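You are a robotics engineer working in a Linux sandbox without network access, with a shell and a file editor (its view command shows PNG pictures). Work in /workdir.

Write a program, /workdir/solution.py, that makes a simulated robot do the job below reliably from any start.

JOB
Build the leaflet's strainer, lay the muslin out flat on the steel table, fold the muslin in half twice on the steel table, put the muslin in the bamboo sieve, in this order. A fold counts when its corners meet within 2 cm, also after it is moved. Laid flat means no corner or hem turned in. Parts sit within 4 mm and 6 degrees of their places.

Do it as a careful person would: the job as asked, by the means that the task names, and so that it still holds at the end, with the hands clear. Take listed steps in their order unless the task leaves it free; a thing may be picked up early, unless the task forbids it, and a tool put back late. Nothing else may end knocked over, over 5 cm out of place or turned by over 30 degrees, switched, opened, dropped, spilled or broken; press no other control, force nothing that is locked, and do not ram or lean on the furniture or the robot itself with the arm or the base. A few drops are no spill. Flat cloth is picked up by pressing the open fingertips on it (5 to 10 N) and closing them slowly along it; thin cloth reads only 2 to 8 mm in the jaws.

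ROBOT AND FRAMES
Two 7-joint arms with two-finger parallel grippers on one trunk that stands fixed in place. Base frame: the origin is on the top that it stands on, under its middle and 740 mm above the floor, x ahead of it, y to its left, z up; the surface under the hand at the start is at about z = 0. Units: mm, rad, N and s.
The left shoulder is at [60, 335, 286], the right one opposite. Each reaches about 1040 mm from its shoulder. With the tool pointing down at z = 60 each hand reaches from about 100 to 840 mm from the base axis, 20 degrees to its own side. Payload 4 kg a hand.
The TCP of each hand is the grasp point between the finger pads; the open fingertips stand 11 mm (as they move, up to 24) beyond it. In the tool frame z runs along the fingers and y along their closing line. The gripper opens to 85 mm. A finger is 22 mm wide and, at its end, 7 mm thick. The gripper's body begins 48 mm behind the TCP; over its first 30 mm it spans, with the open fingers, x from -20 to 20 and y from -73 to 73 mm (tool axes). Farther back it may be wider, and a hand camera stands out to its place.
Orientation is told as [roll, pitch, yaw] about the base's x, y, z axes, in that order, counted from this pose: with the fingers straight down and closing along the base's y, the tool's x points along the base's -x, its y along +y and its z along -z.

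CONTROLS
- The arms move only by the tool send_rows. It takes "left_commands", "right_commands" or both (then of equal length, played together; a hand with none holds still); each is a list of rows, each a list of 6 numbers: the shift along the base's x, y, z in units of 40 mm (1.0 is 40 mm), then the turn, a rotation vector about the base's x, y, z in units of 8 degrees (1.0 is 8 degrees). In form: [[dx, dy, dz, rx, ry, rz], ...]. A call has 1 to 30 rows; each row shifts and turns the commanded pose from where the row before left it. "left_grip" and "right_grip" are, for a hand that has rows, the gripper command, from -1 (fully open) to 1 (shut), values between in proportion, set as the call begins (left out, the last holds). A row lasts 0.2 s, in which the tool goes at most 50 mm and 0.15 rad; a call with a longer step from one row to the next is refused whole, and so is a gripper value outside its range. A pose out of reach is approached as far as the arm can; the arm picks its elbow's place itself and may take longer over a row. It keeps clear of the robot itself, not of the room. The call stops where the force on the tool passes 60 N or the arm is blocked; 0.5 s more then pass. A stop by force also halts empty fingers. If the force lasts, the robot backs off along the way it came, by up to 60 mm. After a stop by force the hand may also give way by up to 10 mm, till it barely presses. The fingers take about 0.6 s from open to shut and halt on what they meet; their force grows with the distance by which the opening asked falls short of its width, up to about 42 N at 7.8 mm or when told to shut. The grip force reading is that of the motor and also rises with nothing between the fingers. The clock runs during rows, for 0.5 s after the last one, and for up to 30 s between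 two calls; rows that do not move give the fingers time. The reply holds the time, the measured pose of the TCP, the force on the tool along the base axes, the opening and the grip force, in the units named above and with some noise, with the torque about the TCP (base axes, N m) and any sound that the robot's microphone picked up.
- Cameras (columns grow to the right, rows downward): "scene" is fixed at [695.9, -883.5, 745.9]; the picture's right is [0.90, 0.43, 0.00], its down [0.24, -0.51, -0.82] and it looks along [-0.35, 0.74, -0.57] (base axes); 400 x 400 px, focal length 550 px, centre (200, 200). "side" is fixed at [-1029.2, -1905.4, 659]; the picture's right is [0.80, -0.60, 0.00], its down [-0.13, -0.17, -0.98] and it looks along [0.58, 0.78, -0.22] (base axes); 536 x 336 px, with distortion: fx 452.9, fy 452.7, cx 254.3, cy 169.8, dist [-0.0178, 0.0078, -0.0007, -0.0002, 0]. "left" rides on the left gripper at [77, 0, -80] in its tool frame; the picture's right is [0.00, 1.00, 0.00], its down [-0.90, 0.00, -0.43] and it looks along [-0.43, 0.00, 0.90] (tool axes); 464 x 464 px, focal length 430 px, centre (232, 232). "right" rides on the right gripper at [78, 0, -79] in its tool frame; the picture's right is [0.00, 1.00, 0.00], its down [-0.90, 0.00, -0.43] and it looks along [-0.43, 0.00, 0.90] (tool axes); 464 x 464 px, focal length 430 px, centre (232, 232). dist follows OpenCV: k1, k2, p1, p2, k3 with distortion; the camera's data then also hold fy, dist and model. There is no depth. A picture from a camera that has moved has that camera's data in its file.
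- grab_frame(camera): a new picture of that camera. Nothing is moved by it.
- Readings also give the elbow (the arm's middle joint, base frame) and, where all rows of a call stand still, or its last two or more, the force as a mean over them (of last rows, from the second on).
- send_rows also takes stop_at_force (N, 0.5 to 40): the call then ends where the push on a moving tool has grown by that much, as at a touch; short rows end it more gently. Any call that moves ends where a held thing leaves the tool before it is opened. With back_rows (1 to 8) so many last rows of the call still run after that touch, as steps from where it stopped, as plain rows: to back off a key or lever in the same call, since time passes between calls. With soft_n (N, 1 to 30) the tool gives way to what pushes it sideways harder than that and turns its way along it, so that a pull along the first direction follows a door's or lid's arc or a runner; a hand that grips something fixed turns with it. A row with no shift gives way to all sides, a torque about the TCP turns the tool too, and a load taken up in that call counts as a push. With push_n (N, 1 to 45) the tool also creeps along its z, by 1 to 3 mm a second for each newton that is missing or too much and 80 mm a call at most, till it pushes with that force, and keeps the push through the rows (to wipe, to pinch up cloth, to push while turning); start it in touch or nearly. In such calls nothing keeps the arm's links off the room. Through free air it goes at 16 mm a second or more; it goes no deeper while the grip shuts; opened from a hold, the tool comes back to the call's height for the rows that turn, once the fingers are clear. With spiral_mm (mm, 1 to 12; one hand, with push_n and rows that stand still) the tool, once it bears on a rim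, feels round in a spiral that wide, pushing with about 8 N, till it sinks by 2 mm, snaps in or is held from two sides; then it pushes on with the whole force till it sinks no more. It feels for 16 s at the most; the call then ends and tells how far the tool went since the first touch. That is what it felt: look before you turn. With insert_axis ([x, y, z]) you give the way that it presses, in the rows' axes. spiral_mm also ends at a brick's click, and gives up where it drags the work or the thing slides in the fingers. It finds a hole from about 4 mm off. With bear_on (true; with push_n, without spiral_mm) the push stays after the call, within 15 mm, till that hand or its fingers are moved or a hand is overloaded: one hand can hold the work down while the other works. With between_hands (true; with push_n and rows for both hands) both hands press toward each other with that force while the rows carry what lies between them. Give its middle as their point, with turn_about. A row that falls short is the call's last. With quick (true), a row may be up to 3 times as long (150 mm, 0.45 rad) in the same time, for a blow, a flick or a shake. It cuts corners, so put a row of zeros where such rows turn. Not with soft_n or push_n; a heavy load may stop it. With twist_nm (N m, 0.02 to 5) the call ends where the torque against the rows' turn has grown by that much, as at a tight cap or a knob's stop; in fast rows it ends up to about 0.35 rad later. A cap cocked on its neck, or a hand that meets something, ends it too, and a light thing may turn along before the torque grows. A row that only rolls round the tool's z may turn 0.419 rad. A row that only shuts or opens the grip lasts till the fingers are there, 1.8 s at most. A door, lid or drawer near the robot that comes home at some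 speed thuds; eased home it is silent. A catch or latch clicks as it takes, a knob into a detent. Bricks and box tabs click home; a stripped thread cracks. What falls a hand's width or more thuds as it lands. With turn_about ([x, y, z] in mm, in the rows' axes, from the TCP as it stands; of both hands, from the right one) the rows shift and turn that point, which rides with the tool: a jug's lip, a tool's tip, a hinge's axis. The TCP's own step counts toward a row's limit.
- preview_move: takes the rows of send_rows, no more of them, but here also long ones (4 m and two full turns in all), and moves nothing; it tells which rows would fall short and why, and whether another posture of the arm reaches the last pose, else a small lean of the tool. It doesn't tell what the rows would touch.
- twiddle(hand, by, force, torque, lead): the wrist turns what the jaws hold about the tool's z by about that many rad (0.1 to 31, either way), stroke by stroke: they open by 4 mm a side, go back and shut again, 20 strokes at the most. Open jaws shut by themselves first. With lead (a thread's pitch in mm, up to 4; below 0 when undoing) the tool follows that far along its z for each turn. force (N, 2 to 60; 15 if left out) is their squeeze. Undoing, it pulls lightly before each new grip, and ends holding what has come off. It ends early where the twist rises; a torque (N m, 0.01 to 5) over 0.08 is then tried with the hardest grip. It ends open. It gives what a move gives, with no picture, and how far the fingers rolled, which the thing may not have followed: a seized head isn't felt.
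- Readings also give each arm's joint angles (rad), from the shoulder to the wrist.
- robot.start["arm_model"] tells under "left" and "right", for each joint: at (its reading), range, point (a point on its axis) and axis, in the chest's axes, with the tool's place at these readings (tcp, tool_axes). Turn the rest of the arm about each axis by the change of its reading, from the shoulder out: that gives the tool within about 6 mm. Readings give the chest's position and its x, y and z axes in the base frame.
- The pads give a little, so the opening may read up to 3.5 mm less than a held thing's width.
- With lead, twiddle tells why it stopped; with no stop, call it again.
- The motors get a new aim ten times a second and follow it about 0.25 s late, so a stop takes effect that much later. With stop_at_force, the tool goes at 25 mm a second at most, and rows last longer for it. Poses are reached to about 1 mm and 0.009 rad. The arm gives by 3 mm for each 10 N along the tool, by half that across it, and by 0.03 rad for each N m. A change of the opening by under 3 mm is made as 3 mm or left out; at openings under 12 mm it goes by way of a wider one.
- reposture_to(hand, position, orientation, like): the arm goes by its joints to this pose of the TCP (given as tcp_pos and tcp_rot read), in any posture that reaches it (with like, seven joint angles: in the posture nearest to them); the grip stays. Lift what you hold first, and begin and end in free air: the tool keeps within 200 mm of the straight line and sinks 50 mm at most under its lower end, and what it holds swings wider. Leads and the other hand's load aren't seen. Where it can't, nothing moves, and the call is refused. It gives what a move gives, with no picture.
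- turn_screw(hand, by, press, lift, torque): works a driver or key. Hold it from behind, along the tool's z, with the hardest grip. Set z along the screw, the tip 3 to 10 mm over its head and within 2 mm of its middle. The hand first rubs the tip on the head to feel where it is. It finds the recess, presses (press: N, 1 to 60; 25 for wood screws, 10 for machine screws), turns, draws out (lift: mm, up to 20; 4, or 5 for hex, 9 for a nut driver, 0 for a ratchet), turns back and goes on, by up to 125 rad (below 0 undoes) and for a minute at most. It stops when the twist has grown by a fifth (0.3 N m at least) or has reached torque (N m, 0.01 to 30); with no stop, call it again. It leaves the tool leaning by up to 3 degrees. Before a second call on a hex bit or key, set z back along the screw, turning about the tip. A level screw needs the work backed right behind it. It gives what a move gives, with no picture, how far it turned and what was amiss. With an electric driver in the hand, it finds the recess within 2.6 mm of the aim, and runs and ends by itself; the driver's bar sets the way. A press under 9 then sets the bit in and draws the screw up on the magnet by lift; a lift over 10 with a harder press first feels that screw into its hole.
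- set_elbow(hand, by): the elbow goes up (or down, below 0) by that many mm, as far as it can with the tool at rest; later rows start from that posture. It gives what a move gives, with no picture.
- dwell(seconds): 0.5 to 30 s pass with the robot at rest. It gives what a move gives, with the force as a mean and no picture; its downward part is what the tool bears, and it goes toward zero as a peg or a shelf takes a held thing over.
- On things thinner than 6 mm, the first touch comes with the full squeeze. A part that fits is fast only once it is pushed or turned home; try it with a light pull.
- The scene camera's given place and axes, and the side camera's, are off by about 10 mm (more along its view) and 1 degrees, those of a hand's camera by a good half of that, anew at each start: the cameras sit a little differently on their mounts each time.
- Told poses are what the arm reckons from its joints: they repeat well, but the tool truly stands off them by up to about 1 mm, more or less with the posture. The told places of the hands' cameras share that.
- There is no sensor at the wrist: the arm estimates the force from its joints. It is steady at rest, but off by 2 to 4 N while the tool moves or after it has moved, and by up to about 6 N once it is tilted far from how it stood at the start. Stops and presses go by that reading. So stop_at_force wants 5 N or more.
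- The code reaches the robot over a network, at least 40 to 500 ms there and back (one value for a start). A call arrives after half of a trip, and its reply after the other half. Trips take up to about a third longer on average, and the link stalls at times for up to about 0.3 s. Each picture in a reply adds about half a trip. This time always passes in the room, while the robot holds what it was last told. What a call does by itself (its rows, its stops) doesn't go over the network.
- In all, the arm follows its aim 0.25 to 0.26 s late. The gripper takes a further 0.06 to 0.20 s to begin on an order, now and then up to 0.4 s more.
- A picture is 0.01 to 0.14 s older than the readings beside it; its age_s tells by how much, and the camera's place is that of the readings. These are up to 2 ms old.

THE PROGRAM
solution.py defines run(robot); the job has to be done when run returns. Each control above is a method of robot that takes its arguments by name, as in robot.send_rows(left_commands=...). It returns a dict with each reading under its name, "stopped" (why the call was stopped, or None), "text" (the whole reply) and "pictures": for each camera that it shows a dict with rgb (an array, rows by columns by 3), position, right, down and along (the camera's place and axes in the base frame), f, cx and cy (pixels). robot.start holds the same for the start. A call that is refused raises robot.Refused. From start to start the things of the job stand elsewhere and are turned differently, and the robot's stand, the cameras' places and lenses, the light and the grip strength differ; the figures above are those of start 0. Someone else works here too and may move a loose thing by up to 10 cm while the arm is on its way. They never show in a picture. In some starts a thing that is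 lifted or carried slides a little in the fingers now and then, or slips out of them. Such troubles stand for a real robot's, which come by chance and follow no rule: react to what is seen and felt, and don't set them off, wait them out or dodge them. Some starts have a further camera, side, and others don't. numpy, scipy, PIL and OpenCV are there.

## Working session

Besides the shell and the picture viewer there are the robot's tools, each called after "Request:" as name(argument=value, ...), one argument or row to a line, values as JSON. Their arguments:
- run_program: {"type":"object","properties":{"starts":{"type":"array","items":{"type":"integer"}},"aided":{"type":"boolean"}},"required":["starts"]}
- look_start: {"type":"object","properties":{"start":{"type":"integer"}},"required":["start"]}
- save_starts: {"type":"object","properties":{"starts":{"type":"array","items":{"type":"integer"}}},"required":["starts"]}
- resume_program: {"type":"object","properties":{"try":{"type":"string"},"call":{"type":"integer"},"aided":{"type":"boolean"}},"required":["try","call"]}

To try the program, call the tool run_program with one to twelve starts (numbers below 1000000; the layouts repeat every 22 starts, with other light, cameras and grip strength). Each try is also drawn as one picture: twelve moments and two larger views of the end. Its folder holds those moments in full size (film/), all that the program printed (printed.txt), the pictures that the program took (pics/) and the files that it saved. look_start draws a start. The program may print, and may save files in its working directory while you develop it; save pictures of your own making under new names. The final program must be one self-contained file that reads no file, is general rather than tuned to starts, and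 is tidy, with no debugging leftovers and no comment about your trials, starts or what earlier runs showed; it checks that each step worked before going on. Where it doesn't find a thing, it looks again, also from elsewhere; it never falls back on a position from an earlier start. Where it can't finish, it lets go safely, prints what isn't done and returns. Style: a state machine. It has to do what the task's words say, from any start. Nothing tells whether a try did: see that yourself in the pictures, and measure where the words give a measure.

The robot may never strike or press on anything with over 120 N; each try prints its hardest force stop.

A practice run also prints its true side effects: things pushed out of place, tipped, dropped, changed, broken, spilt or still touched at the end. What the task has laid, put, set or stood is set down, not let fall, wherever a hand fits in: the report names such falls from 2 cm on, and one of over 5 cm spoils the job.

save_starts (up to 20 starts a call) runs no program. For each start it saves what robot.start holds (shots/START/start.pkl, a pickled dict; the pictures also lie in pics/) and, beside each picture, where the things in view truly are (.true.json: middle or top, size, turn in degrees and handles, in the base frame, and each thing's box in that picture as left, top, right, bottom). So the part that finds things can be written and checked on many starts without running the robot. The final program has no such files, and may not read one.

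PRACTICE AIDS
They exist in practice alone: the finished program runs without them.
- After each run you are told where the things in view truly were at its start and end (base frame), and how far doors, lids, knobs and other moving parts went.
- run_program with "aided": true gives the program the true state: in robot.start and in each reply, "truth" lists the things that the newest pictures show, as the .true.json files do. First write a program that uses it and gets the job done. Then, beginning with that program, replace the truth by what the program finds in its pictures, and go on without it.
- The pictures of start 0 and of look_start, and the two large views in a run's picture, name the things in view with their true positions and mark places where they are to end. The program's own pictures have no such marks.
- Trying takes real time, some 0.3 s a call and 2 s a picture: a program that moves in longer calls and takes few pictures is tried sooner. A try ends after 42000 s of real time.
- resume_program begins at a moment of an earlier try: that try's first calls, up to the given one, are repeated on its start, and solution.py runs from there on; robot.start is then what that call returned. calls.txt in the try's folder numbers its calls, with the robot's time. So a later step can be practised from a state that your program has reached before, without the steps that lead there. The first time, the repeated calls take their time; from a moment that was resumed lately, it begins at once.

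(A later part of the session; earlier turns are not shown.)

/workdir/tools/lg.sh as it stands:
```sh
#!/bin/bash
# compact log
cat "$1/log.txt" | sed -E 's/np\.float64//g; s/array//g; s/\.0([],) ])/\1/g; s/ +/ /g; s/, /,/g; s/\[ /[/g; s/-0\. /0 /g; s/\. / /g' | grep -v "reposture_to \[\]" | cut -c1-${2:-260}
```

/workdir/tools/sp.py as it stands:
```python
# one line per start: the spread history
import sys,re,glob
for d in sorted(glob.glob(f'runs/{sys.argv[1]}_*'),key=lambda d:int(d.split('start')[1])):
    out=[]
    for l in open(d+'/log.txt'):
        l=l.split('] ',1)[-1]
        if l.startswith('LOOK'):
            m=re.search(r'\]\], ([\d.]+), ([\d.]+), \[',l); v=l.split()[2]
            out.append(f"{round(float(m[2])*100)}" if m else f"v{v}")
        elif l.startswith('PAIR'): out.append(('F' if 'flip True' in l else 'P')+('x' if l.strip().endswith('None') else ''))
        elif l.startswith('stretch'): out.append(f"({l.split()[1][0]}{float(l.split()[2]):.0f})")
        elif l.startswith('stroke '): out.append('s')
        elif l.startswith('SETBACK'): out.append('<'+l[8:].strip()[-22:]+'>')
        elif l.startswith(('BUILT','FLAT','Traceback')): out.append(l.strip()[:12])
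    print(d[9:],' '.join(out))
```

Request:
run_program(
  starts=[22,24,25,26,27,28,29,30,31,32,33,34],
  aided=true,
)

```text
start 22: the program ran to its end; ended at 552 s after 229 calls; force stops 0; side effects: none; picture: runs/032_start22/film.png
truly, at the start (base frame, mm): sieve batten middle [520.0, 203.0, 13.0], turned -94.0 degrees; sieve batten middle [342.0, 234.0, 13.0], turned -103.0 degrees; bamboo sieve middle [162.0, 147.0, 21.0], turned 3.0 degrees; muslin middle [270.0, -79.0, 14.0], its own corners [[385.0, -83.0, 1.0], [323.0, -18.0, 2.0], [193.0, -106.0, 1.0], [182.0, -171.0, 1.0]], 24% lying open; bamboo sieve top [162.0, 147.0, 4.0], turned -177.0 degrees; strainer leaflet middle [612.0, -175.0, 133.0], turned -95.0 degrees; light switch rocker middle [735.0, 150.0, 453.0], turned to 7.0 degrees (shut -7.0, open 7.0); blue syrup pan middle [340.0, -370.0, 38.0], turned 0.0 degrees
truly, at the end (base frame, mm): sieve batten middle [340.0, -425.0, 79.0], turned 0.0 degrees; sieve batten middle [340.0, -314.0, 79.0], turned 180.0 degrees; bamboo sieve middle [340.0, -369.0, 104.0], turned 0.0 degrees; muslin middle [361.0, 55.0, 5.0], its own corners [[468.0, -51.0, 1.0], [468.0, 180.0, 2.0], [204.0, 190.0, 1.0], [244.0, -109.0, 13.0]], 74% lying open; steel table top [320.0, -55.0, 0.0], turned 90.0 degrees; bamboo sieve top [340.0, -369.0, 87.0], turned 180.0 degrees; light switch rocker middle [735.0, 150.0, 453.0], turned to 7.0 degrees (shut -7.0, open 7.0); strainer leaflet middle [612.0, -175.0, 133.0], turned -95.0 degrees
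truly, parts that move: light switch rocker turns from -7 (shut) to 7 (open) degrees: 7 at the start, 7 to 7 on the way, 7 at the end
FLAT False 8

start 24: the program ran to its end; ended at 544 s after 230 calls; force stops 0; side effects: none; picture: runs/032_start24/film.png
truly, at the start (base frame, mm): sieve batten middle [411.0, 173.0, 13.0], turned -99.0 degrees; sieve batten middle [571.0, 226.0, 13.0], turned -63.0 degrees; bamboo sieve middle [206.0, 151.0, 21.0], turned -90.0 degrees; muslin middle [327.0, -89.0, 14.0], its own corners [[438.0, -74.0, 1.0], [353.0, -16.0, 1.0], [257.0, -122.0, 2.0], [345.0, -202.0, 2.0]], 23% lying open; steel table top [320.0, -55.0, 0.0], turned 90.0 degrees; bamboo sieve top [206.0, 151.0, 4.0], turned 90.0 degrees; strainer leaflet middle [595.0, -178.0, 133.0], turned -95.0 degrees; light switch rocker middle [735.0, 150.0, 453.0], turned to 7.0 degrees (shut -7.0, open 7.0); blue syrup pan middle [340.0, -370.0, 38.0], turned 0.0 degrees
truly, at the end (base frame, mm): sieve batten middle [340.0, -424.0, 79.0], turned -180.0 degrees; sieve batten middle [339.0, -315.0, 79.0], turned 0.0 degrees; bamboo sieve middle [341.0, -370.0, 104.0], turned -90.0 degrees; muslin middle [296.0, 136.0, 4.0], its own corners [[505.0, 141.0, 1.0], [314.0, 287.0, 1.0], [151.0, 109.0, 4.0], [293.0, -68.0, 5.0]], 80% lying open; steel table top [320.0, -55.0, 0.0], turned 90.0 degrees; bamboo sieve top [341.0, -370.0, 87.0], turned -180.0 degrees; light switch rocker middle [735.0, 150.0, 453.0], turned to 7.0 degrees (shut -7.0, open 7.0); strainer leaflet middle [595.0, -178.0, 133.0], turned -95.0 degrees
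truly, parts that move: light switch rocker turns from -7 (shut) to 7 (open) degrees: 7 at the start, 7 to 7 on the way, 7 at the end
FLAT False 8

start 25: the program ran to its end; ended at 631 s after 288 calls; force stops 0; side effects: none; picture: runs/032_start25/film.png
truly, at the start (base frame, mm): sieve batten middle [441.0, 201.0, 13.0], turned -97.0 degrees; sieve batten middle [594.0, 263.0, 13.0], turned -97.0 degrees; bamboo sieve middle [253.0, 229.0, 21.0], turned 81.0 degrees; muslin middle [241.0, -55.0, 17.0], its own corners [[346.0, -100.0, 1.0], [317.0, -2.0, 1.0], [139.0, -34.0, 1.0], [206.0, -158.0, 1.0]], 23% lying open; steel table top [320.0, -55.0, 0.0], turned 90.0 degrees; bamboo sieve top [253.0, 229.0, 4.0], turned -99.0 degrees; strainer leaflet middle [590.0, -122.0, 133.0], turned -89.0 degrees; light switch rocker middle [735.0, 150.0, 453.0], turned to 7.0 degrees (shut -7.0, open 7.0); blue syrup pan middle [340.0, -370.0, 38.0], turned 0.0 degrees
truly, at the end (base frame, mm): sieve batten middle [339.0, -424.0, 79.0], turned 180.0 degrees; sieve batten middle [341.0, -315.0, 79.0], turned 180.0 degrees; bamboo sieve middle [340.0, -367.0, 104.0], turned 90.0 degrees; muslin middle [294.0, 53.0, 4.0], its own corners [[363.0, -88.0, 2.0], [431.0, 187.0, 19.0], [145.0, 204.0, 3.0], [139.0, -98.0, 6.0]], 85% lying open; steel table top [320.0, -55.0, 0.0], turned 90.0 degrees; bamboo sieve top [340.0, -367.0, 87.0], turned -180.0 degrees; light switch rocker middle [735.0, 150.0, 453.0], turned to 7.0 degrees (shut -7.0, open 7.0); strainer leaflet middle [596.0, -122.0, 133.0], turned -90.0 degrees
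truly, parts that move: light switch rocker turns from -7 (shut) to 7 (open) degrees: 7 at the start, 7 to 7 on the way, 7 at the end
FLAT False 8

start 26: the program ran to its end; ended at 650 s after 264 calls; force stops 0; side effects: none; picture: runs/032_start26/film.png
truly, at the start (base frame, mm): sieve batten middle [460.0, 294.0, 13.0], turned -87.0 degrees; sieve batten middle [596.0, 264.0, 13.0], turned -66.0 degrees; bamboo sieve middle [284.0, 243.0, 21.0], turned 165.0 degrees; muslin middle [324.0, -47.0, 14.0], its own corners [[443.0, -45.0, 1.0], [369.0, 4.0, 1.0], [231.0, -73.0, 1.0], [270.0, -164.0, 1.0]], 26% lying open; steel table top [320.0, -4.0, 0.0], turned 90.0 degrees; bamboo sieve top [284.0, 243.0, 4.0], turned -15.0 degrees; strainer leaflet middle [591.0, -132.0, 133.0], turned -88.0 degrees; blue syrup pan middle [340.0, -320.0, 38.0], turned 0.0 degrees; light switch rocker middle [734.0, 200.0, 453.0], turned to 7.0 degrees (shut -7.0, open 7.0)
truly, at the end (base frame, mm): sieve batten middle [341.0, -375.0, 79.0], turned 0.0 degrees; sieve batten middle [339.0, -264.0, 79.0], turned 0.0 degrees; bamboo sieve middle [340.0, -319.0, 104.0], turned -180.0 degrees; muslin middle [321.0, 65.0, 3.0], its own corners [[480.0, -80.0, 16.0], [460.0, 222.0, 14.0], [159.0, 212.0, 11.0], [183.0, -46.0, 1.0]], 90% lying open; steel table top [320.0, -4.0, 0.0], turned 90.0 degrees; bamboo sieve top [340.0, -319.0, 87.0], turned -180.0 degrees; light switch rocker middle [734.0, 200.0, 453.0], turned to 7.0 degrees (shut -7.0, open 7.0); strainer leaflet middle [593.0, -133.0, 133.0], turned -88.0 degrees
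truly, parts that move: light switch rocker turns from -7 (shut) to 7 (open) degrees: 7 at the start, 7 to 7 on the way, 7 at the end
FLAT False 8

start 27: the program ran to its end; ended at 473 s after 215 calls; force stops 0; side effects: none; picture: runs/032_start27/film.png
truly, at the start (base frame, mm): sieve batten middle [433.0, 271.0, 13.0], turned -93.0 degrees; sieve batten middle [573.0, 263.0, 13.0], turned -107.0 degrees; bamboo sieve middle [277.0, 225.0, 21.0], turned 8.0 degrees; muslin middle [345.0, -60.0, 15.0], its own corners [[461.0, -95.0, 3.0], [402.0, -29.0, 1.0], [254.0, -65.0, 1.0], [276.0, -157.0, 1.0]], 25% lying open; steel table top [320.0, -4.0, 0.0], turned 90.0 degrees; bamboo sieve top [277.0, 225.0, 4.0], turned -172.0 degrees; strainer leaflet middle [576.0, -129.0, 133.0], turned -91.0 degrees; blue syrup pan middle [340.0, -320.0, 38.0], turned 0.0 degrees
truly, at the end (base frame, mm): sieve batten middle [341.0, -376.0, 79.0], turned 0.0 degrees; sieve batten middle [340.0, -266.0, 79.0], turned 180.0 degrees; bamboo sieve middle [341.0, -320.0, 104.0], turned 0.0 degrees; muslin middle [317.0, 44.0, 4.0], its own corners [[169.0, -106.0, 10.0], [427.0, -73.0, 1.0], [395.0, 111.0, 4.0], [210.0, 151.0, 1.0]], 78% lying open; steel table top [320.0, -4.0, 0.0], turned 90.0 degrees; bamboo sieve top [341.0, -320.0, 87.0], turned 180.0 degrees; strainer leaflet middle [576.0, -129.0, 133.0], turned -91.0 degrees
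FLAT False 8

start 28: the program ran to its end; ended at 637 s after 242 calls; force stops 0; side effects: none; picture: runs/032_start28/film.png
truly, at the start (base frame, mm): sieve batten middle [459.0, 272.0, 13.0], turned -90.0 degrees; sieve batten middle [621.0, 278.0, 13.0], turned -93.0 degrees; bamboo sieve middle [248.0, 205.0, 21.0], turned 9.0 degrees; muslin middle [382.0, -44.0, 13.0], its own corners [[496.0, -64.0, 1.0], [445.0, 15.0, 2.0], [317.0, -115.0, 1.0], [361.0, -145.0, 1.0]], 23% lying open; steel table top [320.0, -4.0, 0.0], turned 90.0 degrees; bamboo sieve top [248.0, 205.0, 4.0], turned -171.0 degrees; strainer leaflet middle [612.0, -137.0, 133.0], turned -88.0 degrees; light switch rocker middle [734.0, 200.0, 453.0], turned to 7.0 degrees (shut -7.0, open 7.0); blue syrup pan middle [340.0, -320.0, 38.0], turned 0.0 degrees
truly, at the end (base frame, mm): sieve batten middle [341.0, -375.0, 79.0], turned 0.0 degrees; sieve batten middle [340.0, -265.0, 79.0], turned -180.0 degrees; bamboo sieve middle [340.0, -318.0, 104.0], turned 0.0 degrees; muslin middle [319.0, 79.0, 3.0], its own corners [[472.0, -35.0, 1.0], [203.0, -46.0, 1.0], [163.0, 222.0, 12.0], [438.0, 224.0, 14.0]], 85% lying open; steel table top [320.0, -4.0, 0.0], turned 90.0 degrees; bamboo sieve top [340.0, -318.0, 87.0], turned -180.0 degrees; light switch rocker middle [734.0, 200.0, 453.0], turned to 7.0 degrees (shut -7.0, open 7.0); strainer leaflet middle [612.0, -137.0, 133.0], turned -88.0 degrees
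truly, parts that move: light switch rocker turns from -7 (shut) to 7 (open) degrees: 7 at the start, 7 to 7 on the way, 7 at the end
FLAT False 8

start 29: the program ran to its end; ended at 522 s after 239 calls; force stops 0; side effects: none; picture: runs/032_start29/film.png
truly, at the start (base frame, mm): sieve batten middle [474.0, 302.0, 13.0], turned -90.0 degrees; sieve batten middle [592.0, 279.0, 13.0], turned 89.0 degrees; bamboo sieve middle [295.0, 264.0, 21.0], turned 170.0 degrees; muslin middle [302.0, -28.0, 11.0], its own corners [[416.0, -55.0, 1.0], [367.0, 20.0, 2.0], [212.0, -26.0, 1.0], [192.0, -158.0, 1.0]], 30% lying open; steel table top [320.0, -4.0, 0.0], turned 90.0 degrees; bamboo sieve top [295.0, 264.0, 4.0], turned -10.0 degrees; strainer leaflet middle [593.0, -94.0, 133.0], turned -91.0 degrees; light switch rocker middle [735.0, 200.0, 453.0], turned to 7.0 degrees (shut -7.0, open 7.0); blue syrup pan middle [340.0, -320.0, 38.0], turned 0.0 degrees
truly, at the end (base frame, mm): sieve batten middle [339.0, -376.0, 79.0], turned 0.0 degrees; sieve batten middle [340.0, -266.0, 79.0], turned 0.0 degrees; bamboo sieve middle [340.0, -320.0, 104.0], turned -180.0 degrees; muslin middle [299.0, 42.0, 4.0], its own corners [[460.0, -104.0, 3.0], [168.0, -116.0, 8.0], [142.0, 170.0, 4.0], [433.0, 189.0, 10.0]], 84% lying open; steel table top [320.0, -4.0, 0.0], turned 90.0 degrees; bamboo sieve top [340.0, -320.0, 87.0], turned -180.0 degrees; light switch rocker middle [735.0, 200.0, 453.0], turned to 7.0 degrees (shut -7.0, open 7.0); strainer leaflet middle [594.0, -95.0, 133.0], turned -91.0 degrees
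truly, parts that move: light switch rocker turns from -7 (shut) to 7 (open) degrees: 7 at the start, 7 to 7 on the way, 7 at the end
FLAT False 8

start 30: the program ran to its end; ended at 502 s after 225 calls; force stops 0; side effects: none; picture: runs/032_start30/film.png
truly, at the start (base frame, mm): sieve batten middle [455.0, 307.0, 13.0], turned -90.0 degrees; sieve batten middle [605.0, 271.0, 13.0], turned -72.0 degrees; bamboo sieve middle [269.0, 246.0, 21.0], turned 28.0 degrees; muslin middle [327.0, -68.0, 15.0], its own corners [[445.0, -82.0, 1.0], [393.0, -8.0, 1.0], [276.0, -82.0, 4.0], [253.0, -160.0, 1.0]], 24% lying open; steel table top [320.0, -4.0, 0.0], turned 90.0 degrees; bamboo sieve top [269.0, 246.0, 4.0], turned -152.0 degrees; strainer leaflet middle [608.0, -121.0, 133.0], turned -95.0 degrees; blue syrup pan middle [340.0, -320.0, 38.0], turned 0.0 degrees; light switch rocker middle [734.0, 200.0, 453.0], turned to 7.0 degrees (shut -7.0, open 7.0)
truly, at the end (base frame, mm): sieve batten middle [340.0, -375.0, 79.0], turned 0.0 degrees; sieve batten middle [340.0, -266.0, 79.0], turned 0.0 degrees; bamboo sieve middle [341.0, -319.0, 104.0], turned 0.0 degrees; muslin middle [282.0, 19.0, 3.0], its own corners [[400.0, -151.0, 1.0], [454.0, 128.0, 1.0], [158.0, 202.0, 9.0], [189.0, -82.0, 1.0]], 83% lying open; steel table top [320.0, -4.0, 0.0], turned 90.0 degrees; bamboo sieve top [341.0, -319.0, 87.0], turned 180.0 degrees; light switch rocker middle [734.0, 200.0, 453.0], turned to 7.0 degrees (shut -7.0, open 7.0); strainer leaflet middle [608.0, -121.0, 133.0], turned -95.0 degrees
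truly, parts that move: light switch rocker turns from -7 (shut) to 7 (open) degrees: 7 at the start, 7 to 7 on the way, 7 at the end
FLAT False 8

start 31: the program ran to its end; ended at 507 s after 236 calls; force stops 0; side effects: none; picture: runs/032_start31/film.png
truly, at the start (base frame, mm): sieve batten middle [466.0, 250.0, 13.0], turned -90.0 degrees; sieve batten middle [602.0, 236.0, 13.0], turned 137.0 degrees; bamboo sieve middle [284.0, 208.0, 21.0], turned 72.0 degrees; muslin middle [299.0, -77.0, 16.0], its own corners [[401.0, -110.0, 1.0], [358.0, -21.0, 2.0], [204.0, -40.0, 4.0], [217.0, -161.0, 1.0]], 21% lying open; steel table top [320.0, -55.0, 0.0], turned 90.0 degrees; bamboo sieve top [284.0, 208.0, 4.0], turned -108.0 degrees; strainer leaflet middle [620.0, -114.0, 133.0], turned -93.0 degrees; light switch rocker middle [735.0, 150.0, 453.0], turned to 7.0 degrees (shut -7.0, open 7.0); blue syrup pan middle [340.0, -370.0, 38.0], turned 0.0 degrees
truly, at the end (base frame, mm): sieve batten middle [341.0, -425.0, 79.0], turned 0.0 degrees; sieve batten middle [341.0, -315.0, 79.0], turned 180.0 degrees; bamboo sieve middle [339.0, -369.0, 104.0], turned 90.0 degrees; muslin middle [326.0, 107.0, 7.0], its own corners [[213.0, -66.0, 6.0], [452.0, 49.0, 1.0], [409.0, 180.0, 1.0], [225.0, 226.0, 4.0]], 63% lying open; steel table top [320.0, -55.0, 0.0], turned 90.0 degrees; bamboo sieve top [339.0, -369.0, 87.0], turned -180.0 degrees; light switch rocker middle [735.0, 150.0, 453.0], turned to 7.0 degrees (shut -7.0, open 7.0); strainer leaflet middle [620.0, -114.0, 133.0], turned -93.0 degrees
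truly, parts that move: light switch rocker turns from -7 (shut) to 7 (open) degrees: 7 at the start, 7 to 7 on the way, 7 at the end
FLAT False 8

start 32: the program ran to its end; ended at 491 s after 236 calls; force stops 0; side effects: none; picture: runs/032_start32/film.png
truly, at the start (base frame, mm): sieve batten middle [448.0, 312.0, 13.0], turned -98.0 degrees; sieve batten middle [594.0, 312.0, 13.0], turned -66.0 degrees; bamboo sieve middle [244.0, 220.0, 21.0], turned 95.0 degrees; muslin middle [380.0, -42.0, 16.0], its own corners [[486.0, -92.0, 1.0], [465.0, 6.0, 2.0], [295.0, -72.0, 1.0], [322.0, -144.0, 1.0]], 24% lying open; steel table top [320.0, -4.0, 0.0], turned 90.0 degrees; bamboo sieve top [244.0, 220.0, 4.0], turned -85.0 degrees; strainer leaflet middle [600.0, -118.0, 133.0], turned -83.0 degrees; light switch rocker middle [735.0, 200.0, 453.0], turned to 7.0 degrees (shut -7.0, open 7.0); blue syrup pan middle [340.0, -320.0, 38.0], turned 0.0 degrees
truly, at the end (base frame, mm): sieve batten middle [341.0, -375.0, 79.0], turned 0.0 degrees; sieve batten middle [339.0, -265.0, 79.0], turned 0.0 degrees; bamboo sieve middle [339.0, -320.0, 104.0], turned 90.0 degrees; muslin middle [348.0, -323.0, 95.0], its own corners [[297.0, -244.0, 92.0], [295.0, -254.0, 91.0], [292.0, -239.0, 125.0], [295.0, -253.0, 87.0]], 22% lying open; steel table top [320.0, -4.0, 0.0], turned 90.0 degrees; bamboo sieve top [339.0, -320.0, 87.0], turned -180.0 degrees; blue syrup pan middle [340.0, -320.0, 38.0], turned 0.0 degrees; light switch rocker middle [735.0, 200.0, 453.0], turned to 7.0 degrees (shut -7.0, open 7.0); strainer leaflet middle [600.0, -118.0, 133.0], turned -83.0 degrees
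truly, parts that move: light switch rocker turns from -7 (shut) to 7 (open) degrees: 7 at the start, 7 to 7 on the way, 7 at the end
FLAT True 5

start 33: the program ran to its end; ended at 492 s after 225 calls; force stops 0; side effects: none; picture: runs/032_start33/film.png
truly, at the start (base frame, mm): sieve batten middle [460.0, 290.0, 13.0], turned -88.0 degrees; sieve batten middle [575.0, 210.0, 13.0], turned -91.0 degrees; bamboo sieve middle [311.0, 260.0, 21.0], turned 3.0 degrees; muslin middle [349.0, 15.0, 15.0], its own corners [[467.0, -4.0, 4.0], [419.0, 71.0, 1.0], [286.0, -18.0, 1.0], [314.0, -83.0, 3.0]], 24% lying open; steel table top [320.0, -4.0, 0.0], turned 90.0 degrees; bamboo sieve top [311.0, 260.0, 4.0], turned -177.0 degrees; strainer leaflet middle [605.0, -160.0, 133.0], turned -92.0 degrees; light switch rocker middle [734.0, 200.0, 453.0], turned to 7.0 degrees (shut -7.0, open 7.0); blue syrup pan middle [340.0, -320.0, 38.0], turned 0.0 degrees
truly, at the end (base frame, mm): sieve batten middle [341.0, -266.0, 79.0], turned 0.0 degrees; sieve batten middle [340.0, -376.0, 79.0], turned 0.0 degrees; bamboo sieve middle [340.0, -319.0, 104.0], turned 0.0 degrees; muslin middle [338.0, 102.0, 4.0], its own corners [[530.0, 130.0, 6.0], [335.0, 310.0, 10.0], [121.0, 87.0, 4.0], [302.0, -59.0, 1.0]], 82% lying open; steel table top [320.0, -4.0, 0.0], turned 90.0 degrees; bamboo sieve top [340.0, -319.0, 87.0], turned -180.0 degrees; light switch rocker middle [734.0, 200.0, 453.0], turned to 7.0 degrees (shut -7.0, open 7.0); strainer leaflet middle [605.0, -160.0, 133.0], turned -92.0 degrees
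truly, parts that move: light switch rocker turns from -7 (shut) to 7 (open) degrees: 7 at the start, 7 to 7 on the way, 7 at the end
FLAT False 8

start 34: the program ran to its end; ended at 518 s after 216 calls; force stops 0; side effects: none; picture: runs/032_start34/film.png
truly, at the start (base frame, mm): sieve batten middle [495.0, 222.0, 13.0], turned -89.0 degrees; sieve batten middle [628.0, 295.0, 13.0], turned -80.0 degrees; bamboo sieve middle [269.0, 219.0, 21.0], turned -100.0 degrees; muslin middle [258.0, -27.0, 16.0], its own corners [[380.0, 12.0, 2.0], [315.0, 80.0, 2.0], [193.0, -60.0, 1.0], [263.0, -137.0, 1.0]], 27% lying open; steel table top [320.0, -4.0, 0.0], turned 90.0 degrees; bamboo sieve top [269.0, 219.0, 4.0], turned 80.0 degrees; strainer leaflet middle [602.0, -176.0, 133.0], turned -91.0 degrees; light switch rocker middle [734.0, 200.0, 453.0], turned to 7.0 degrees (shut -7.0, open 7.0); blue syrup pan middle [340.0, -320.0, 38.0], turned 0.0 degrees
truly, at the end (base frame, mm): sieve batten middle [351.0, -379.0, 81.0], turned -179.0 degrees; sieve batten middle [628.0, 295.0, 13.0], turned -80.0 degrees; bamboo sieve middle [267.0, 219.0, 21.0], turned -99.0 degrees; muslin middle [258.0, -27.0, 16.0], its own corners [[380.0, 12.0, 2.0], [315.0, 80.0, 2.0], [193.0, -60.0, 1.0], [263.0, -137.0, 1.0]], 27% lying open; steel table top [320.0, -4.0, 0.0], turned 90.0 degrees; bamboo sieve top [267.0, 219.0, 4.0], turned 81.0 degrees; blue syrup pan middle [349.0, -319.0, 38.0], turned 1.0 degrees; strainer leaflet middle [602.0, -176.0, 133.0], turned -91.0 degrees; light switch rocker middle [734.0, 200.0, 453.0], turned to 7.0 degrees (shut -7.0, open 7.0)
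truly, parts that move: light switch rocker turns from -7 (shut) to 7 (open) degrees: 7 at the start, 7 to 7 on the way, 7 at the end
```

```bash
cd /workdir; python3 tools/sp.py 032; grep -h STYLE runs/032_*/log.txt | cut -c1-140
```

```text
start22 BUILT 24 P (T150) <ell short of its place> 39 P (T230) 75 P (T274) 81 P (T234) 80 P (T268) 81 P (T240) 79 P (T260) 75 P (T234) 74 FLAT False 8
start24 BUILT 23 P (T238) 57 P (T202) 67 P <s now the measured one> 33 P (T231) 63 P (T217) 73 P (T232) 85 P (T241) 83 P (T239) 80 FLAT False 8
start25 <s now the measured one> <s now the measured one> BUILT 23 P (T258) 37 P (T183) 78 P (T256) 78 P (F345) 44 P (T281) 74 P (T263) 91 P (T257) 88 P (T267) 85 FLAT False 8
start26 <ot between the fingers> BUILT 26 P (T291) 76 P (T242) 87 P (T283) 86 P (T264) 85 P (T268) 84 P (T268) 89 P (T273) 83 P (T272) 90 FLAT False 8
start27 BUILT 25 P <s now the measured one> 25 P <ot between the fingers> 26 P (T235) 55 P (T227) 70 P (T225) 79 P <ot between the fingers> 79 P (T238) 76 P (T245) 78 FLAT False 8
start28 BUILT 23 P (T192) 61 P (T173) 62 P (T182) 77 P (T244) 78 P (T264) 79 P (T251) 76 P <s now the measured one> 29 P (T251) 85 FLAT False 8
start29 BUILT 30 P (T236) 45 P (T195) 61 P (T222) 70 P <s now the measured one> 38 P (T202) 80 P (T258) 87 P (T245) 88 P (T260) 84 FLAT False 8
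start30 BUILT 24 P <ell short of its place> 28 P (F344) 45 P (T190) 78 P (T261) 82 P (T265) 91 P (T277) 92 P (T265) 88 P (T288) 83 FLAT False 8
start31 BUILT 21 P (T209) 59 P (T178) <ell short of its place> 68 P <ot between the fingers> 69 P (T233) 63 P (T191) <ell short of its place> 60 P (T187) 57 P (T240) 61 P (T197) 63 FLAT False 8
start32 BUILT 24 P <ot between the fingers> 25 Px P (T186) <ell short of its place> 83 P (T262) 89 P <ot between the fingers> 91 s s 96 FLAT True 5 50 26
start33 BUILT 24 P (T174) 44 P (T168) 58 P (T159) 73 P <ot between the fingers> 73 P (T253) <ot between the fingers> 31 P (F344) 41 P (T218) 80 P (T262) 82 FLAT False 8
start34 <s now the measured one> BUILT
[111 t262 r294] STYLE {'inset': 20, 'push': 9, 'lay_tilt': 0, 'lay_step': 30, 'turn': -90, 'unpinch': 0, 'open': 24, 'pat': 1, 'stroke': 4, 
[112 t244 r290] STYLE {'inset': 26, 'push': 9, 'lay_tilt': 0, 'lay_step': 30, 'turn': -90, 'unpinch': 0, 'open': 24, 'pat': 1, 'stroke': 4, 
[156 t314 r347] STYLE {'inset': 26, 'push': 9, 'lay_tilt': 0, 'lay_step': 30, 'turn': -90, 'unpinch': 0, 'open': 24, 'pat': 1, 'stroke': 4, 
[132 t311 r329] STYLE {'inset': 20, 'push': 9, 'lay_tilt': 0, 'lay_step': 30, 'turn': -90, 'unpinch': 0, 'open': 24, 'pat': 1, 'stroke': 4, 
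[110 t230 r272] STYLE {'inset': 20, 'push': 9, 'lay_tilt': 0, 'lay_step': 30, 'turn': -90, 'unpinch': 0, 'open': 24, 'pat': 1, 'stroke': 4, 
[110 t254 r295] STYLE {'inset': 20, 'push': 9, 'lay_tilt': 0, 'lay_step': 48, 'turn': -90, 'unpinch': 0, 'open': 24, 'pat': 1, 'stroke': 4, 
[110 t231 r268] STYLE {'inset': 26, 'push': 9, 'lay_tilt': 0, 'lay_step': 48, 'turn': -90, 'unpinch': 0, 'open': 24, 'pat': 1, 'stroke': 4, 
[110 t221 r277] STYLE {'inset': 20, 'push': 9, 'lay_tilt': 0, 'lay_step': 30, 'turn': -90, 'unpinch': 0, 'open': 24, 'pat': 1, 'stroke': 4, 
[110 t228 r281] STYLE {'inset': 26, 'push': 9, 'lay_tilt': 0, 'lay_step': 30, 'turn': -90, 'unpinch': 0, 'open': 24, 'pat': 1, 'stroke': 4, 
[112 t230 r282] STYLE {'inset': 26, 'push': 9, 'lay_tilt': 0, 'lay_step': 30, 'turn': -90, 'unpinch': 0, 'open': 24, 'pat': 1, 'stroke': 4, 
[111 t230 r283] STYLE {'inset': 26, 'push': 9, 'lay_tilt': 0, 'lay_step': 48, 'turn': -90, 'unpinch': 0, 'open': 24, 'pat': 1, 'stroke': 4, 
```

```bash
cd /workdir; python3 tools/looks.py 9 2.2 runs/032_start22 runs/032_start24 runs/032_start25 runs/032_start26 runs/032_start27 runs/032_start28
```

```text
(no output)
```

View /workdir/tmp/v.png

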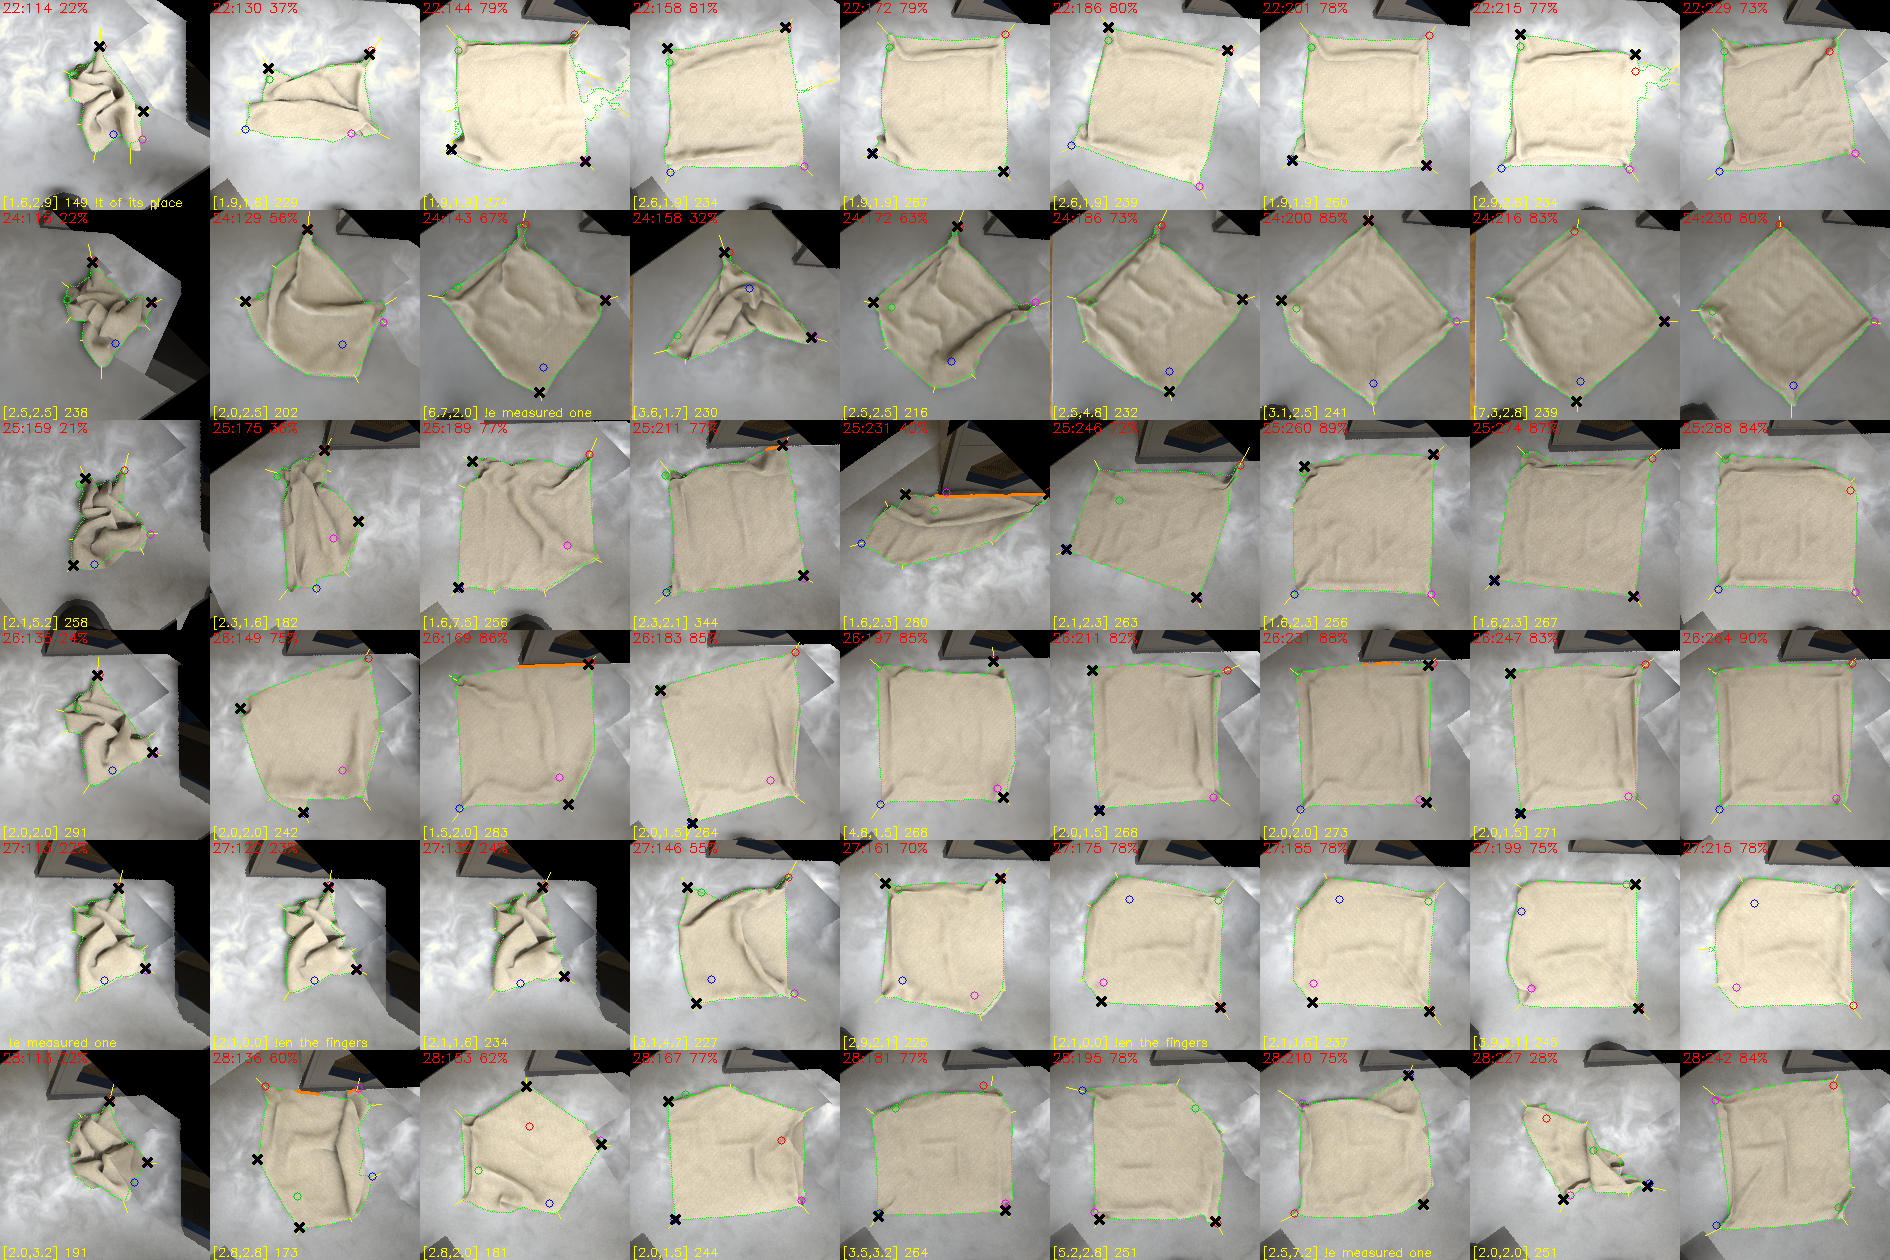

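```bash
cd /workdir; tools/lg.sh runs/032_start34 330 | head -60; tools/lg.sh runs/032_start32 330 | sed -n '/FLAT/,$p'
```

```text
[17 t30 r37] survey {'left': ([-3.6,-0.6,2.8,0.2,-0.4,0.3]),'right': ([0.2,-8.3,3.9,-0.3,0.4,0.1])} [506 -173 0 -1.5 26 0 ] 731 -455 451.0
[23 t57 r65] panfit [339.7 -319.4 0 0.1 0 0 ] 2 0.9
[23 t57 r65] pan [339.7 -319.4 0 0.1 0 0 ] 0.9 [] [([340,-320,38],0,0)] [([495,222,13],-89,0),([628,295,13],-80,0),([269,219,21],-100,0)]
[38 t84 r97] ! send_rows ['heard: thud','stopped in row 5 (right hand): the held thing left the tool; the commanded pose is now the measured one']
[38 t84 r97] SETBACK stopped in row 5 (right hand): the held thing left the tool; the commanded pose is now the measured one
[44 t97 r111] panfit [339.6 -319.5 0 0.1 0 0 ] 2 0.9
[44 t97 r111] pan [339.6 -319.5 0 0.1 0 0 ] 0.9 [] [([340,-320,38],0,0)] [([412,216,12],-102,90),([628,295,13],-80,0),([268,219,21],-99,0)]
[63 t137 r159] held [(([336.1,-375.1,114.1,0.1,0.4,0 ]),(0.88)),(([336 ,-375.1,114.1,0.1,0.4,0 ]),(0.88))] expected [338.6 -375.1 115.7 0.1 0.3 0 ] pan [339.5 -319.6] 0.91 [([339,-380,122],-180,90),([628,295,13],-80,0),([267,219,21],-99,0)]
[66 t141 r166] touched right [342.3 -374.2 94.6 180.1 0.2 0 ] True [0.6 -0.2 9.5 0 -0.2 -0.2] [1.1 0.7 0.1] [([343,-379,84],-180,90),([628,295,13],-80,0),([267,219,21],-99,0)]
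[67 t158 r197] ! send_rows ['the right tool went since the first touch: [1.4,1.6,-6]']
[67 t158 r197] spiral [1.8 1.3 3.4 0.5 0.4 0 ] [([345,-378,81],-179,90),([628,295,13],-80,0),([267,219,21],-99,0)]
[73 t169 r209] panfit [342.2 -317.9 0 0.7 0 0 ] 1.84 0.94
[73 t169 r209] pan [342.2 -317.9 0 0.7 0 0 ] 0.94 [(([343.4,-373.6,71.9,0.2,0.3,0 ]),(0.72))] [([343,-318,38],1,0)] [([345,-378,81],-179,90),([628,295,13],-80,0),([267,219,21],-99,0)]
[92 t205 r249] held [(([333.8,-373.2,113.2,0.7,-10.5,-0.2]),(0.75)),(([333.8,-373.2,113.2,0.7,-10.5,-0.2]),(0.75))] expected [342.5 -373.2 115.8 0.7 0.3 -0.2] pan [342.4 -318 ] 0.72 [([334,-378,122],-179,89),([628,295,13],-80,0),([267,219,21],-99,0)]
[95 t210 r254] touched right [357.4 -372.7 93.5 180.7 -10.7 -0.1] True [0.3 0 6.6 -0.3 -0.3 0.3] [-0.6 -1.4 -0.5] [([345,-378,81],-179,89),([628,295,13],-80,0),([267,219,21],-99,0)]
[96 t228 r277] ! send_rows ['the right tool went since the first touch: [-0.5,-0.6,-3.7]']
[96 t228 r277] spiral [-0.6 -0.8 3 0.1 0.3 0.3] [([345,-379,81],-179,90),([628,295,13],-80,0),([267,219,21],-99,0)]
[102 t238 r287] panfit [344 -319 0 0.7 0 0 ] 1.84 0.94
[102 t238 r287] pan [344 -319 0 0.7 0 0 ] 0.94 [(([342.9,-374.4,72.1,0.1,0.2,0 ]),(0.72))] [([344,-319,38],1,0)] [([345,-379,81],-179,90),([628,295,13],-80,0),([267,219,21],-99,0)]
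[121 t275 r322] held [(([337.5,-373.6,111 ,0.8,-11.2,-0.1]),(0.78)),(([337.5,-373.6,111 ,0.8,-11.2,-0.1]),(0.78))] expected [344.6 -373.6 115.6 0.8 0.2 -0.1] pan [344.1 -319.1] 0.91 [([337,-378,119],-179,89),([628,295,13],-80,0),([267,219,21],-99,0)]
[124 t280 r327] touched right [358.1 -373.8 95.6 180.9 -11.4 0 ] True [0 -0.5 7 0 0.1 -0.1] [0.6 0.3 0 ] [([346,-379,82],-179,90),([628,295,13],-80,0),([267,219,21],-99,0)]
[125 t297 r354] ! send_rows ['the right tool went since the first touch: [0.6,0.9,-4.5]']
[125 t297 r354] spiral [0.4 0.6 2.3 0.6 0.7 -0.3] [([347,-378,81],-179,90),([628,295,13],-80,0),([267,219,21],-99,0)]
[131 t307 r363] panfit [345.3 -318.7 0 0.8 0 0 ] 1.84 0.93
[131 t307 r363] pan [345.3 -318.7 0 0.8 0 0 ] 0.93 [(([345.3,-374.3,72.1,0.3,0.2,0 ]),(0.7))] [([346,-319,38],1,0)] [([347,-378,81],-179,90),([628,295,13],-80,0),([267,219,21],-99,0)]
[151 t348 r401] held [(([337.6,-373.2,110.8,0.5,-11.9,0.3]),(0.77)),(([337.6,-373.2,110.8,0.5,-11.9,0.3]),(0.77))] expected [346 -373.2 115.6 0.5 0 0.3] pan [345.7 -318.8] 0.92 [([338,-378,119],-179,90),([628,295,13],-80,0),([267,219,21],-99,0)]
[154 t353 r406] touched right [361.2 -373.5 95.3 180.7 -12.1 0 ] True [-0.1 0.4 6.7 -0.1 0 0 ] [-0.3 -0.1 0.3] [([348,-378,81],-179,90),([628,295,13],-80,0),([267,219,21],-99,0)]
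[155 t370 r438] ! send_rows ['the right tool went since the first touch: [0.1,0,-3.6]']
[155 t370 r438] spiral [-0.1 0.4 3.1 0.9 0.2 0 ] [([348,-378,81],-179,90),([628,295,13],-80,0),([267,219,21],-99,0)]
[161 t381 r450] panfit [346.6 -318.5 0 1.1 0 0 ] 1.84 0.93
[161 t381 r450] pan [346.6 -318.5 0 1.1 0 0 ] 0.93 [(([346.3,-374.4,71.6,0.6,0.3,0 ]),(0.7))] [([348,-319,38],1,0)] [([348,-378,81],-179,90),([628,295,13],-80,0),([267,219,21],-99,0)]
[180 t419 r497] held [(([339.5,-373.7,111.2,1.4,-12.4,0 ]),(0.77)),(([339.5,-373.7,111.3,1.4,-12.4,0 ]),(0.77))] expected [346.9 -373.6 115.8 1.4 -0.1 0 ] pan [347.3 -318.6] 0.92 [([339,-379,119],-178,90),([628,295,13],-80,0),([267,219,21],-99,0)]
[183 t424 r504] touched right [362.3 -373.2 95.2 181.2 -12.4 0 ] True [-0.3 -0.1 6.6 -0.3 -0.1 -0.1] [0.8 1 1.2] [([349,-378,81],-179,90),([628,295,13],-80,0),([267,219,21],-99,0)]
[184 t442 r538] ! send_rows ['the right tool went since the first touch: [-0.7,-0.2,-3.5]']
[184 t442 r538] spiral [-0.8 0 3.1 -0.7 0.4 0.3] [([349,-379,81],-179,90),([628,295,13],-80,0),([267,219,21],-99,0)]
[190 t452 r550] panfit [347.7 -319 0 1.2 0 0 ] 1.84 0.94
[190 t452 r550] pan [347.7 -319 0 1.2 0 0 ] 0.94 [(([347.9,-374.6,72 ,0.7,0.2,0 ]),(0.71))] [([348,-319,38],1,0)] [([350,-379,81],-179,90),([628,295,13],-80,0),([267,219,21],-99,0)]
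[209 t490 r598] held [(([342.2,-374.1,112.4,1.1,-10.4,0 ]),(0.78)),(([342.2,-374.1,112.4,1.1,-10.4,0 ]),(0.78))] expected [349.4 -374 115.9 1.1 0.1 0 ] pan [348 -319.] 0.89 [([342,-379,121],-179,89),([628,295,13],-80,0),([267,219,21],-99,0)]
[212 t495 r605] touched right [361.9 -373.6 94.7 181.3 -10.5 0 ] True [0.2 -0.4 6.3 -0.1 0 0.1] [-0.3 0.2 0.6] [([351,-379,81],-179,90),([628,295,13],-80,0),([267,219,21],-99,0)]
[213 t512 r631] ! send_rows ['the right tool went since the first touch: [-0.4,0.3,-3.6]']
[213 t512 r631] spiral [-0.2 0.1 2.6 0 0.1 0.1] [([351,-379,81],-179,90),([628,295,13],-80,0),([267,219,21],-99,0)]
[216 t518 r635] BUILT
[179 t387 r751] FLAT True 5
[179 t387 r756] FOLD 0.62 0 (('right','left'),(270,90)) [459.8 -146 ] {'side': 14,'bite': 28,'opening': 34,'roll': 2,'short': 28,'z': 7,'tilt': 25,'sweep': 35,'rise': 0,'arc': 0.37,'slack': 6} {'right': ([191.3,-123.1,32.2,89.3,6 ,-1 ]),'left': ([194.7,149.7,32.9,269.3,12 ,1 ])}
[182 t395 r761] near hems {'right': (-1.39),'left': (1.60)}
[185 t400 r774] pinched [1.5,1.5]
[188 t404 r793] far hems {'right': (0.80),'left': (-0.69)} [([[221,-131,37],[224,156,56],[169,167,8],[166,-143,12]],56,0.51,[62,74,288,304,308,310])]
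[195 t412 r819] up [([[157,-130,14],[184,162,5],[172,171,6],[158,-141,1]],16,0.5,[15,17,293,301,304,312])]
[198 t416 r821] LOOK 2 0.49 [315.8 156.2 315.7 152.5] [6.2 1.7 9 1.5] [240.7 13.7] [([[157,-130,14],[184,162,5],[172,171,6],[158,-141,1]],16,0.5,[15,17,293,301,304,312])]
[198 t416 r824] FOLD 1.35 1 (('right','left'),(270,270)) [328.4 169.4] {'side': 17,'bite': 30,'opening': 36,'roll': 3,'short': 32,'z': 10,'tilt': 25,'sweep': 37,'rise': 0,'arc': 0.37,'slack': 2} {'right': ([309 ,-102.8,37.3,183.1,-30 ,-13 ]),'left': ([170.7,-97.1,35.2,171.1,0 ,-13 ])}
[201 t422 r828] near hems {'right': (0.70),'left': (-8.59)}
[204 t427 r842] pinched [2.5,2.1]
[207 t432 r873] far hems {'right': (3.80),'left': (0.35)} [([[168,-121,15],[176,-61,48],[166,-57,41],[169,-132,1]],62,0.26,[13,18,69,69,85,85])]
[214 t440 r936] up [([[164,-124,6],[172,-120,14],[160,-117,16],[166,-133,1]],18,0.26,[10,12,13,13,19,23])]
[217 t443 r940] LOOK 2 0.25 [162.7 151.9 161.5 154.5] [7.6 3.7 1.1 3.7] [243.6 -58.8] [([[164,-124,6],[172,-120,14],[160,-117,16],[166,-133,1]],18,0.26,[10,12,13,13,19,23])]
[217 t443 r946] STOW [(0.46),(1.40),(0.46),inf,(1.27),inf,(3.62),(2.60)] (('left','right'),(90,90)) {'left': ([313.6,-251.6,122.5,90 ,18 ,6 ]),'right': ([309.1,-386.6,122.1,96 ,-12 ,-6 ])}
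[220 t453 r955] near hems {'left': (1.30),'right': (-0.49)}
[223 t463 r1045] pinched [7.2,3.2]
[225 t469 r1093] hanging [([[433,-246,309],[434,-251,312],[437,-234,347],[427,-251,294]],347,0.07,[6,17,19,39,40,57])]
[228 t474 r1132] down [([[311,-247,97],[311,-252,100],[317,-239,136],[301,-252,88]],136,0.19,[6,14,16,39,40,52])]
[232 t478 r1145] up [([[297,-244,92],[295,-254,91],[292,-239,125],[295,-253,87]],125,0.22,[4,10,10,34,37,41])]
[235 t488 r1153] END [([[297,-244,92],[295,-254,91],[292,-239,125],[295,-253,87]],125,0.22,[4,10,10,34,37,41])]
```

```bash
cd /workdir; python3 tools/sp.py 013; python3 tools/looks.py 7 2.2 runs/013_start0 runs/013_start10 runs/013_start11 runs/013_start16 runs/013_start17 runs/013_start20 runs/013_start3 runs/013_start9; python3 -c "import mujoco" ; which gcc g++ cc clang; python3 -c "import numba"
```

```text
start0 BUILT v21698 P (T262) v85002 P <ot between the fingers> v83823 P <ot between the fingers> v83047 P (T258) (T259) v94305 P (T282) (T282) (T281) (T281) v92441 Px P <s now the measured one> v22545 P <ell short of its place> v23229
start1 <s now the measured one> <s now the measured one> BUILT v18757 P (T230) (T232) (T232) v74193 Px Px P <ot between the fingers> v76627 P (T304) (T305) v84348 P <s now the measured one> v83580 P <ot between the fingers> v79560 P <s now the measured one> v2900 <uslin are within reach> v2544
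start3 <ot between the fingers> BUILT v21757 P (T273) v76083 P <s now the measured one> v18606 Px P <s now the measured one> v18662 Px P <ot between the fingers> v20437 Px P <ot between the fingers> v19794 P <ot between the fingers> v20243 P <ot between the fingers> Traceback (m
start9 BUILT v18820 P (T228) (T231) v73692 P (F328) <s now the measured one> v21127 P (T238) v71624 P (T301) (T303) v92768 P (T278) (T279) v93912 P (T280) (T281) (T281) (T282) v93821 P <s now the measured one> Traceback (m
start10 BUILT v22271 P (F299) v74729 P <ot between the fingers> v77133 P (T261) (T261) (T260) (T260) v95644 P (T284) (T285) (T285) (T285) v87983 P <s now the measured one> v87966 P (T284) v89989 P (T264) (T265) (T264) (T265) v89998
start11 BUILT v22305 P (T184) (T191) v66671 P (T187) (T187) (T187) (T187) v70323 P (T212) (T217) (T218) v70970 P (T229) (T233) v77731 P (T265) (T266) (T267) (T267) v94617 P (T283) (T285) v96803
start14 BUILT v21718 P (T276) v85648 P (T283) (T284) (T285) (T285) v92467 P (T291) (T293) v96397
start16 <s now the measured one> <s now the measured one> <ot between the fingers> BUILT v21187 P (T219) (T220) v61629 P (T246) v60784 P (T280) v67366 P (T275) (T280) v73684 P (T271) (T276) v72540 P (T289) (T294) (T296) v91205 P (T273) (T273) (T274) (T273) v94347
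start17 BUILT v22561 P P (T247) (T251) v63597 P (T274) (T272) (T272) (T272) v81249 P (T279) v80429 P <s now the measured one> v17366 P (T134) v30789 P (T285) (T286) v85664 P P P (T266) (T269) (T272) (T272) v91003
start20 BUILT v22280 P (T212) v53396 P (T245) v74095 P (T261) v77914 P <s now the measured one> v27245 Px P (T170) (T240) v92915 P (T285) (T285) (T285) (T285) v93457 P <s now the measured one> v90426which: no gcc in (/usr/local/sbin:/usr/local/bin:/usr/sbin:/usr/bin:/sbin:/bin)
which: no g++ in (/usr/local/sbin:/usr/local/bin:/usr/sbin:/usr/bin:/sbin:/bin)
which: no cc in (/usr/local/sbin:/usr/local/bin:/usr/sbin:/usr/bin:/sbin:/bin)
which: no clang in (/usr/local/sbin:/usr/local/bin:/usr/sbin:/usr/bin:/sbin:/bin)
Traceback (most recent call last):
  File "<string>", line 1, in <module>
    import numba
ModuleNotFoundError: No module named 'numba'
```

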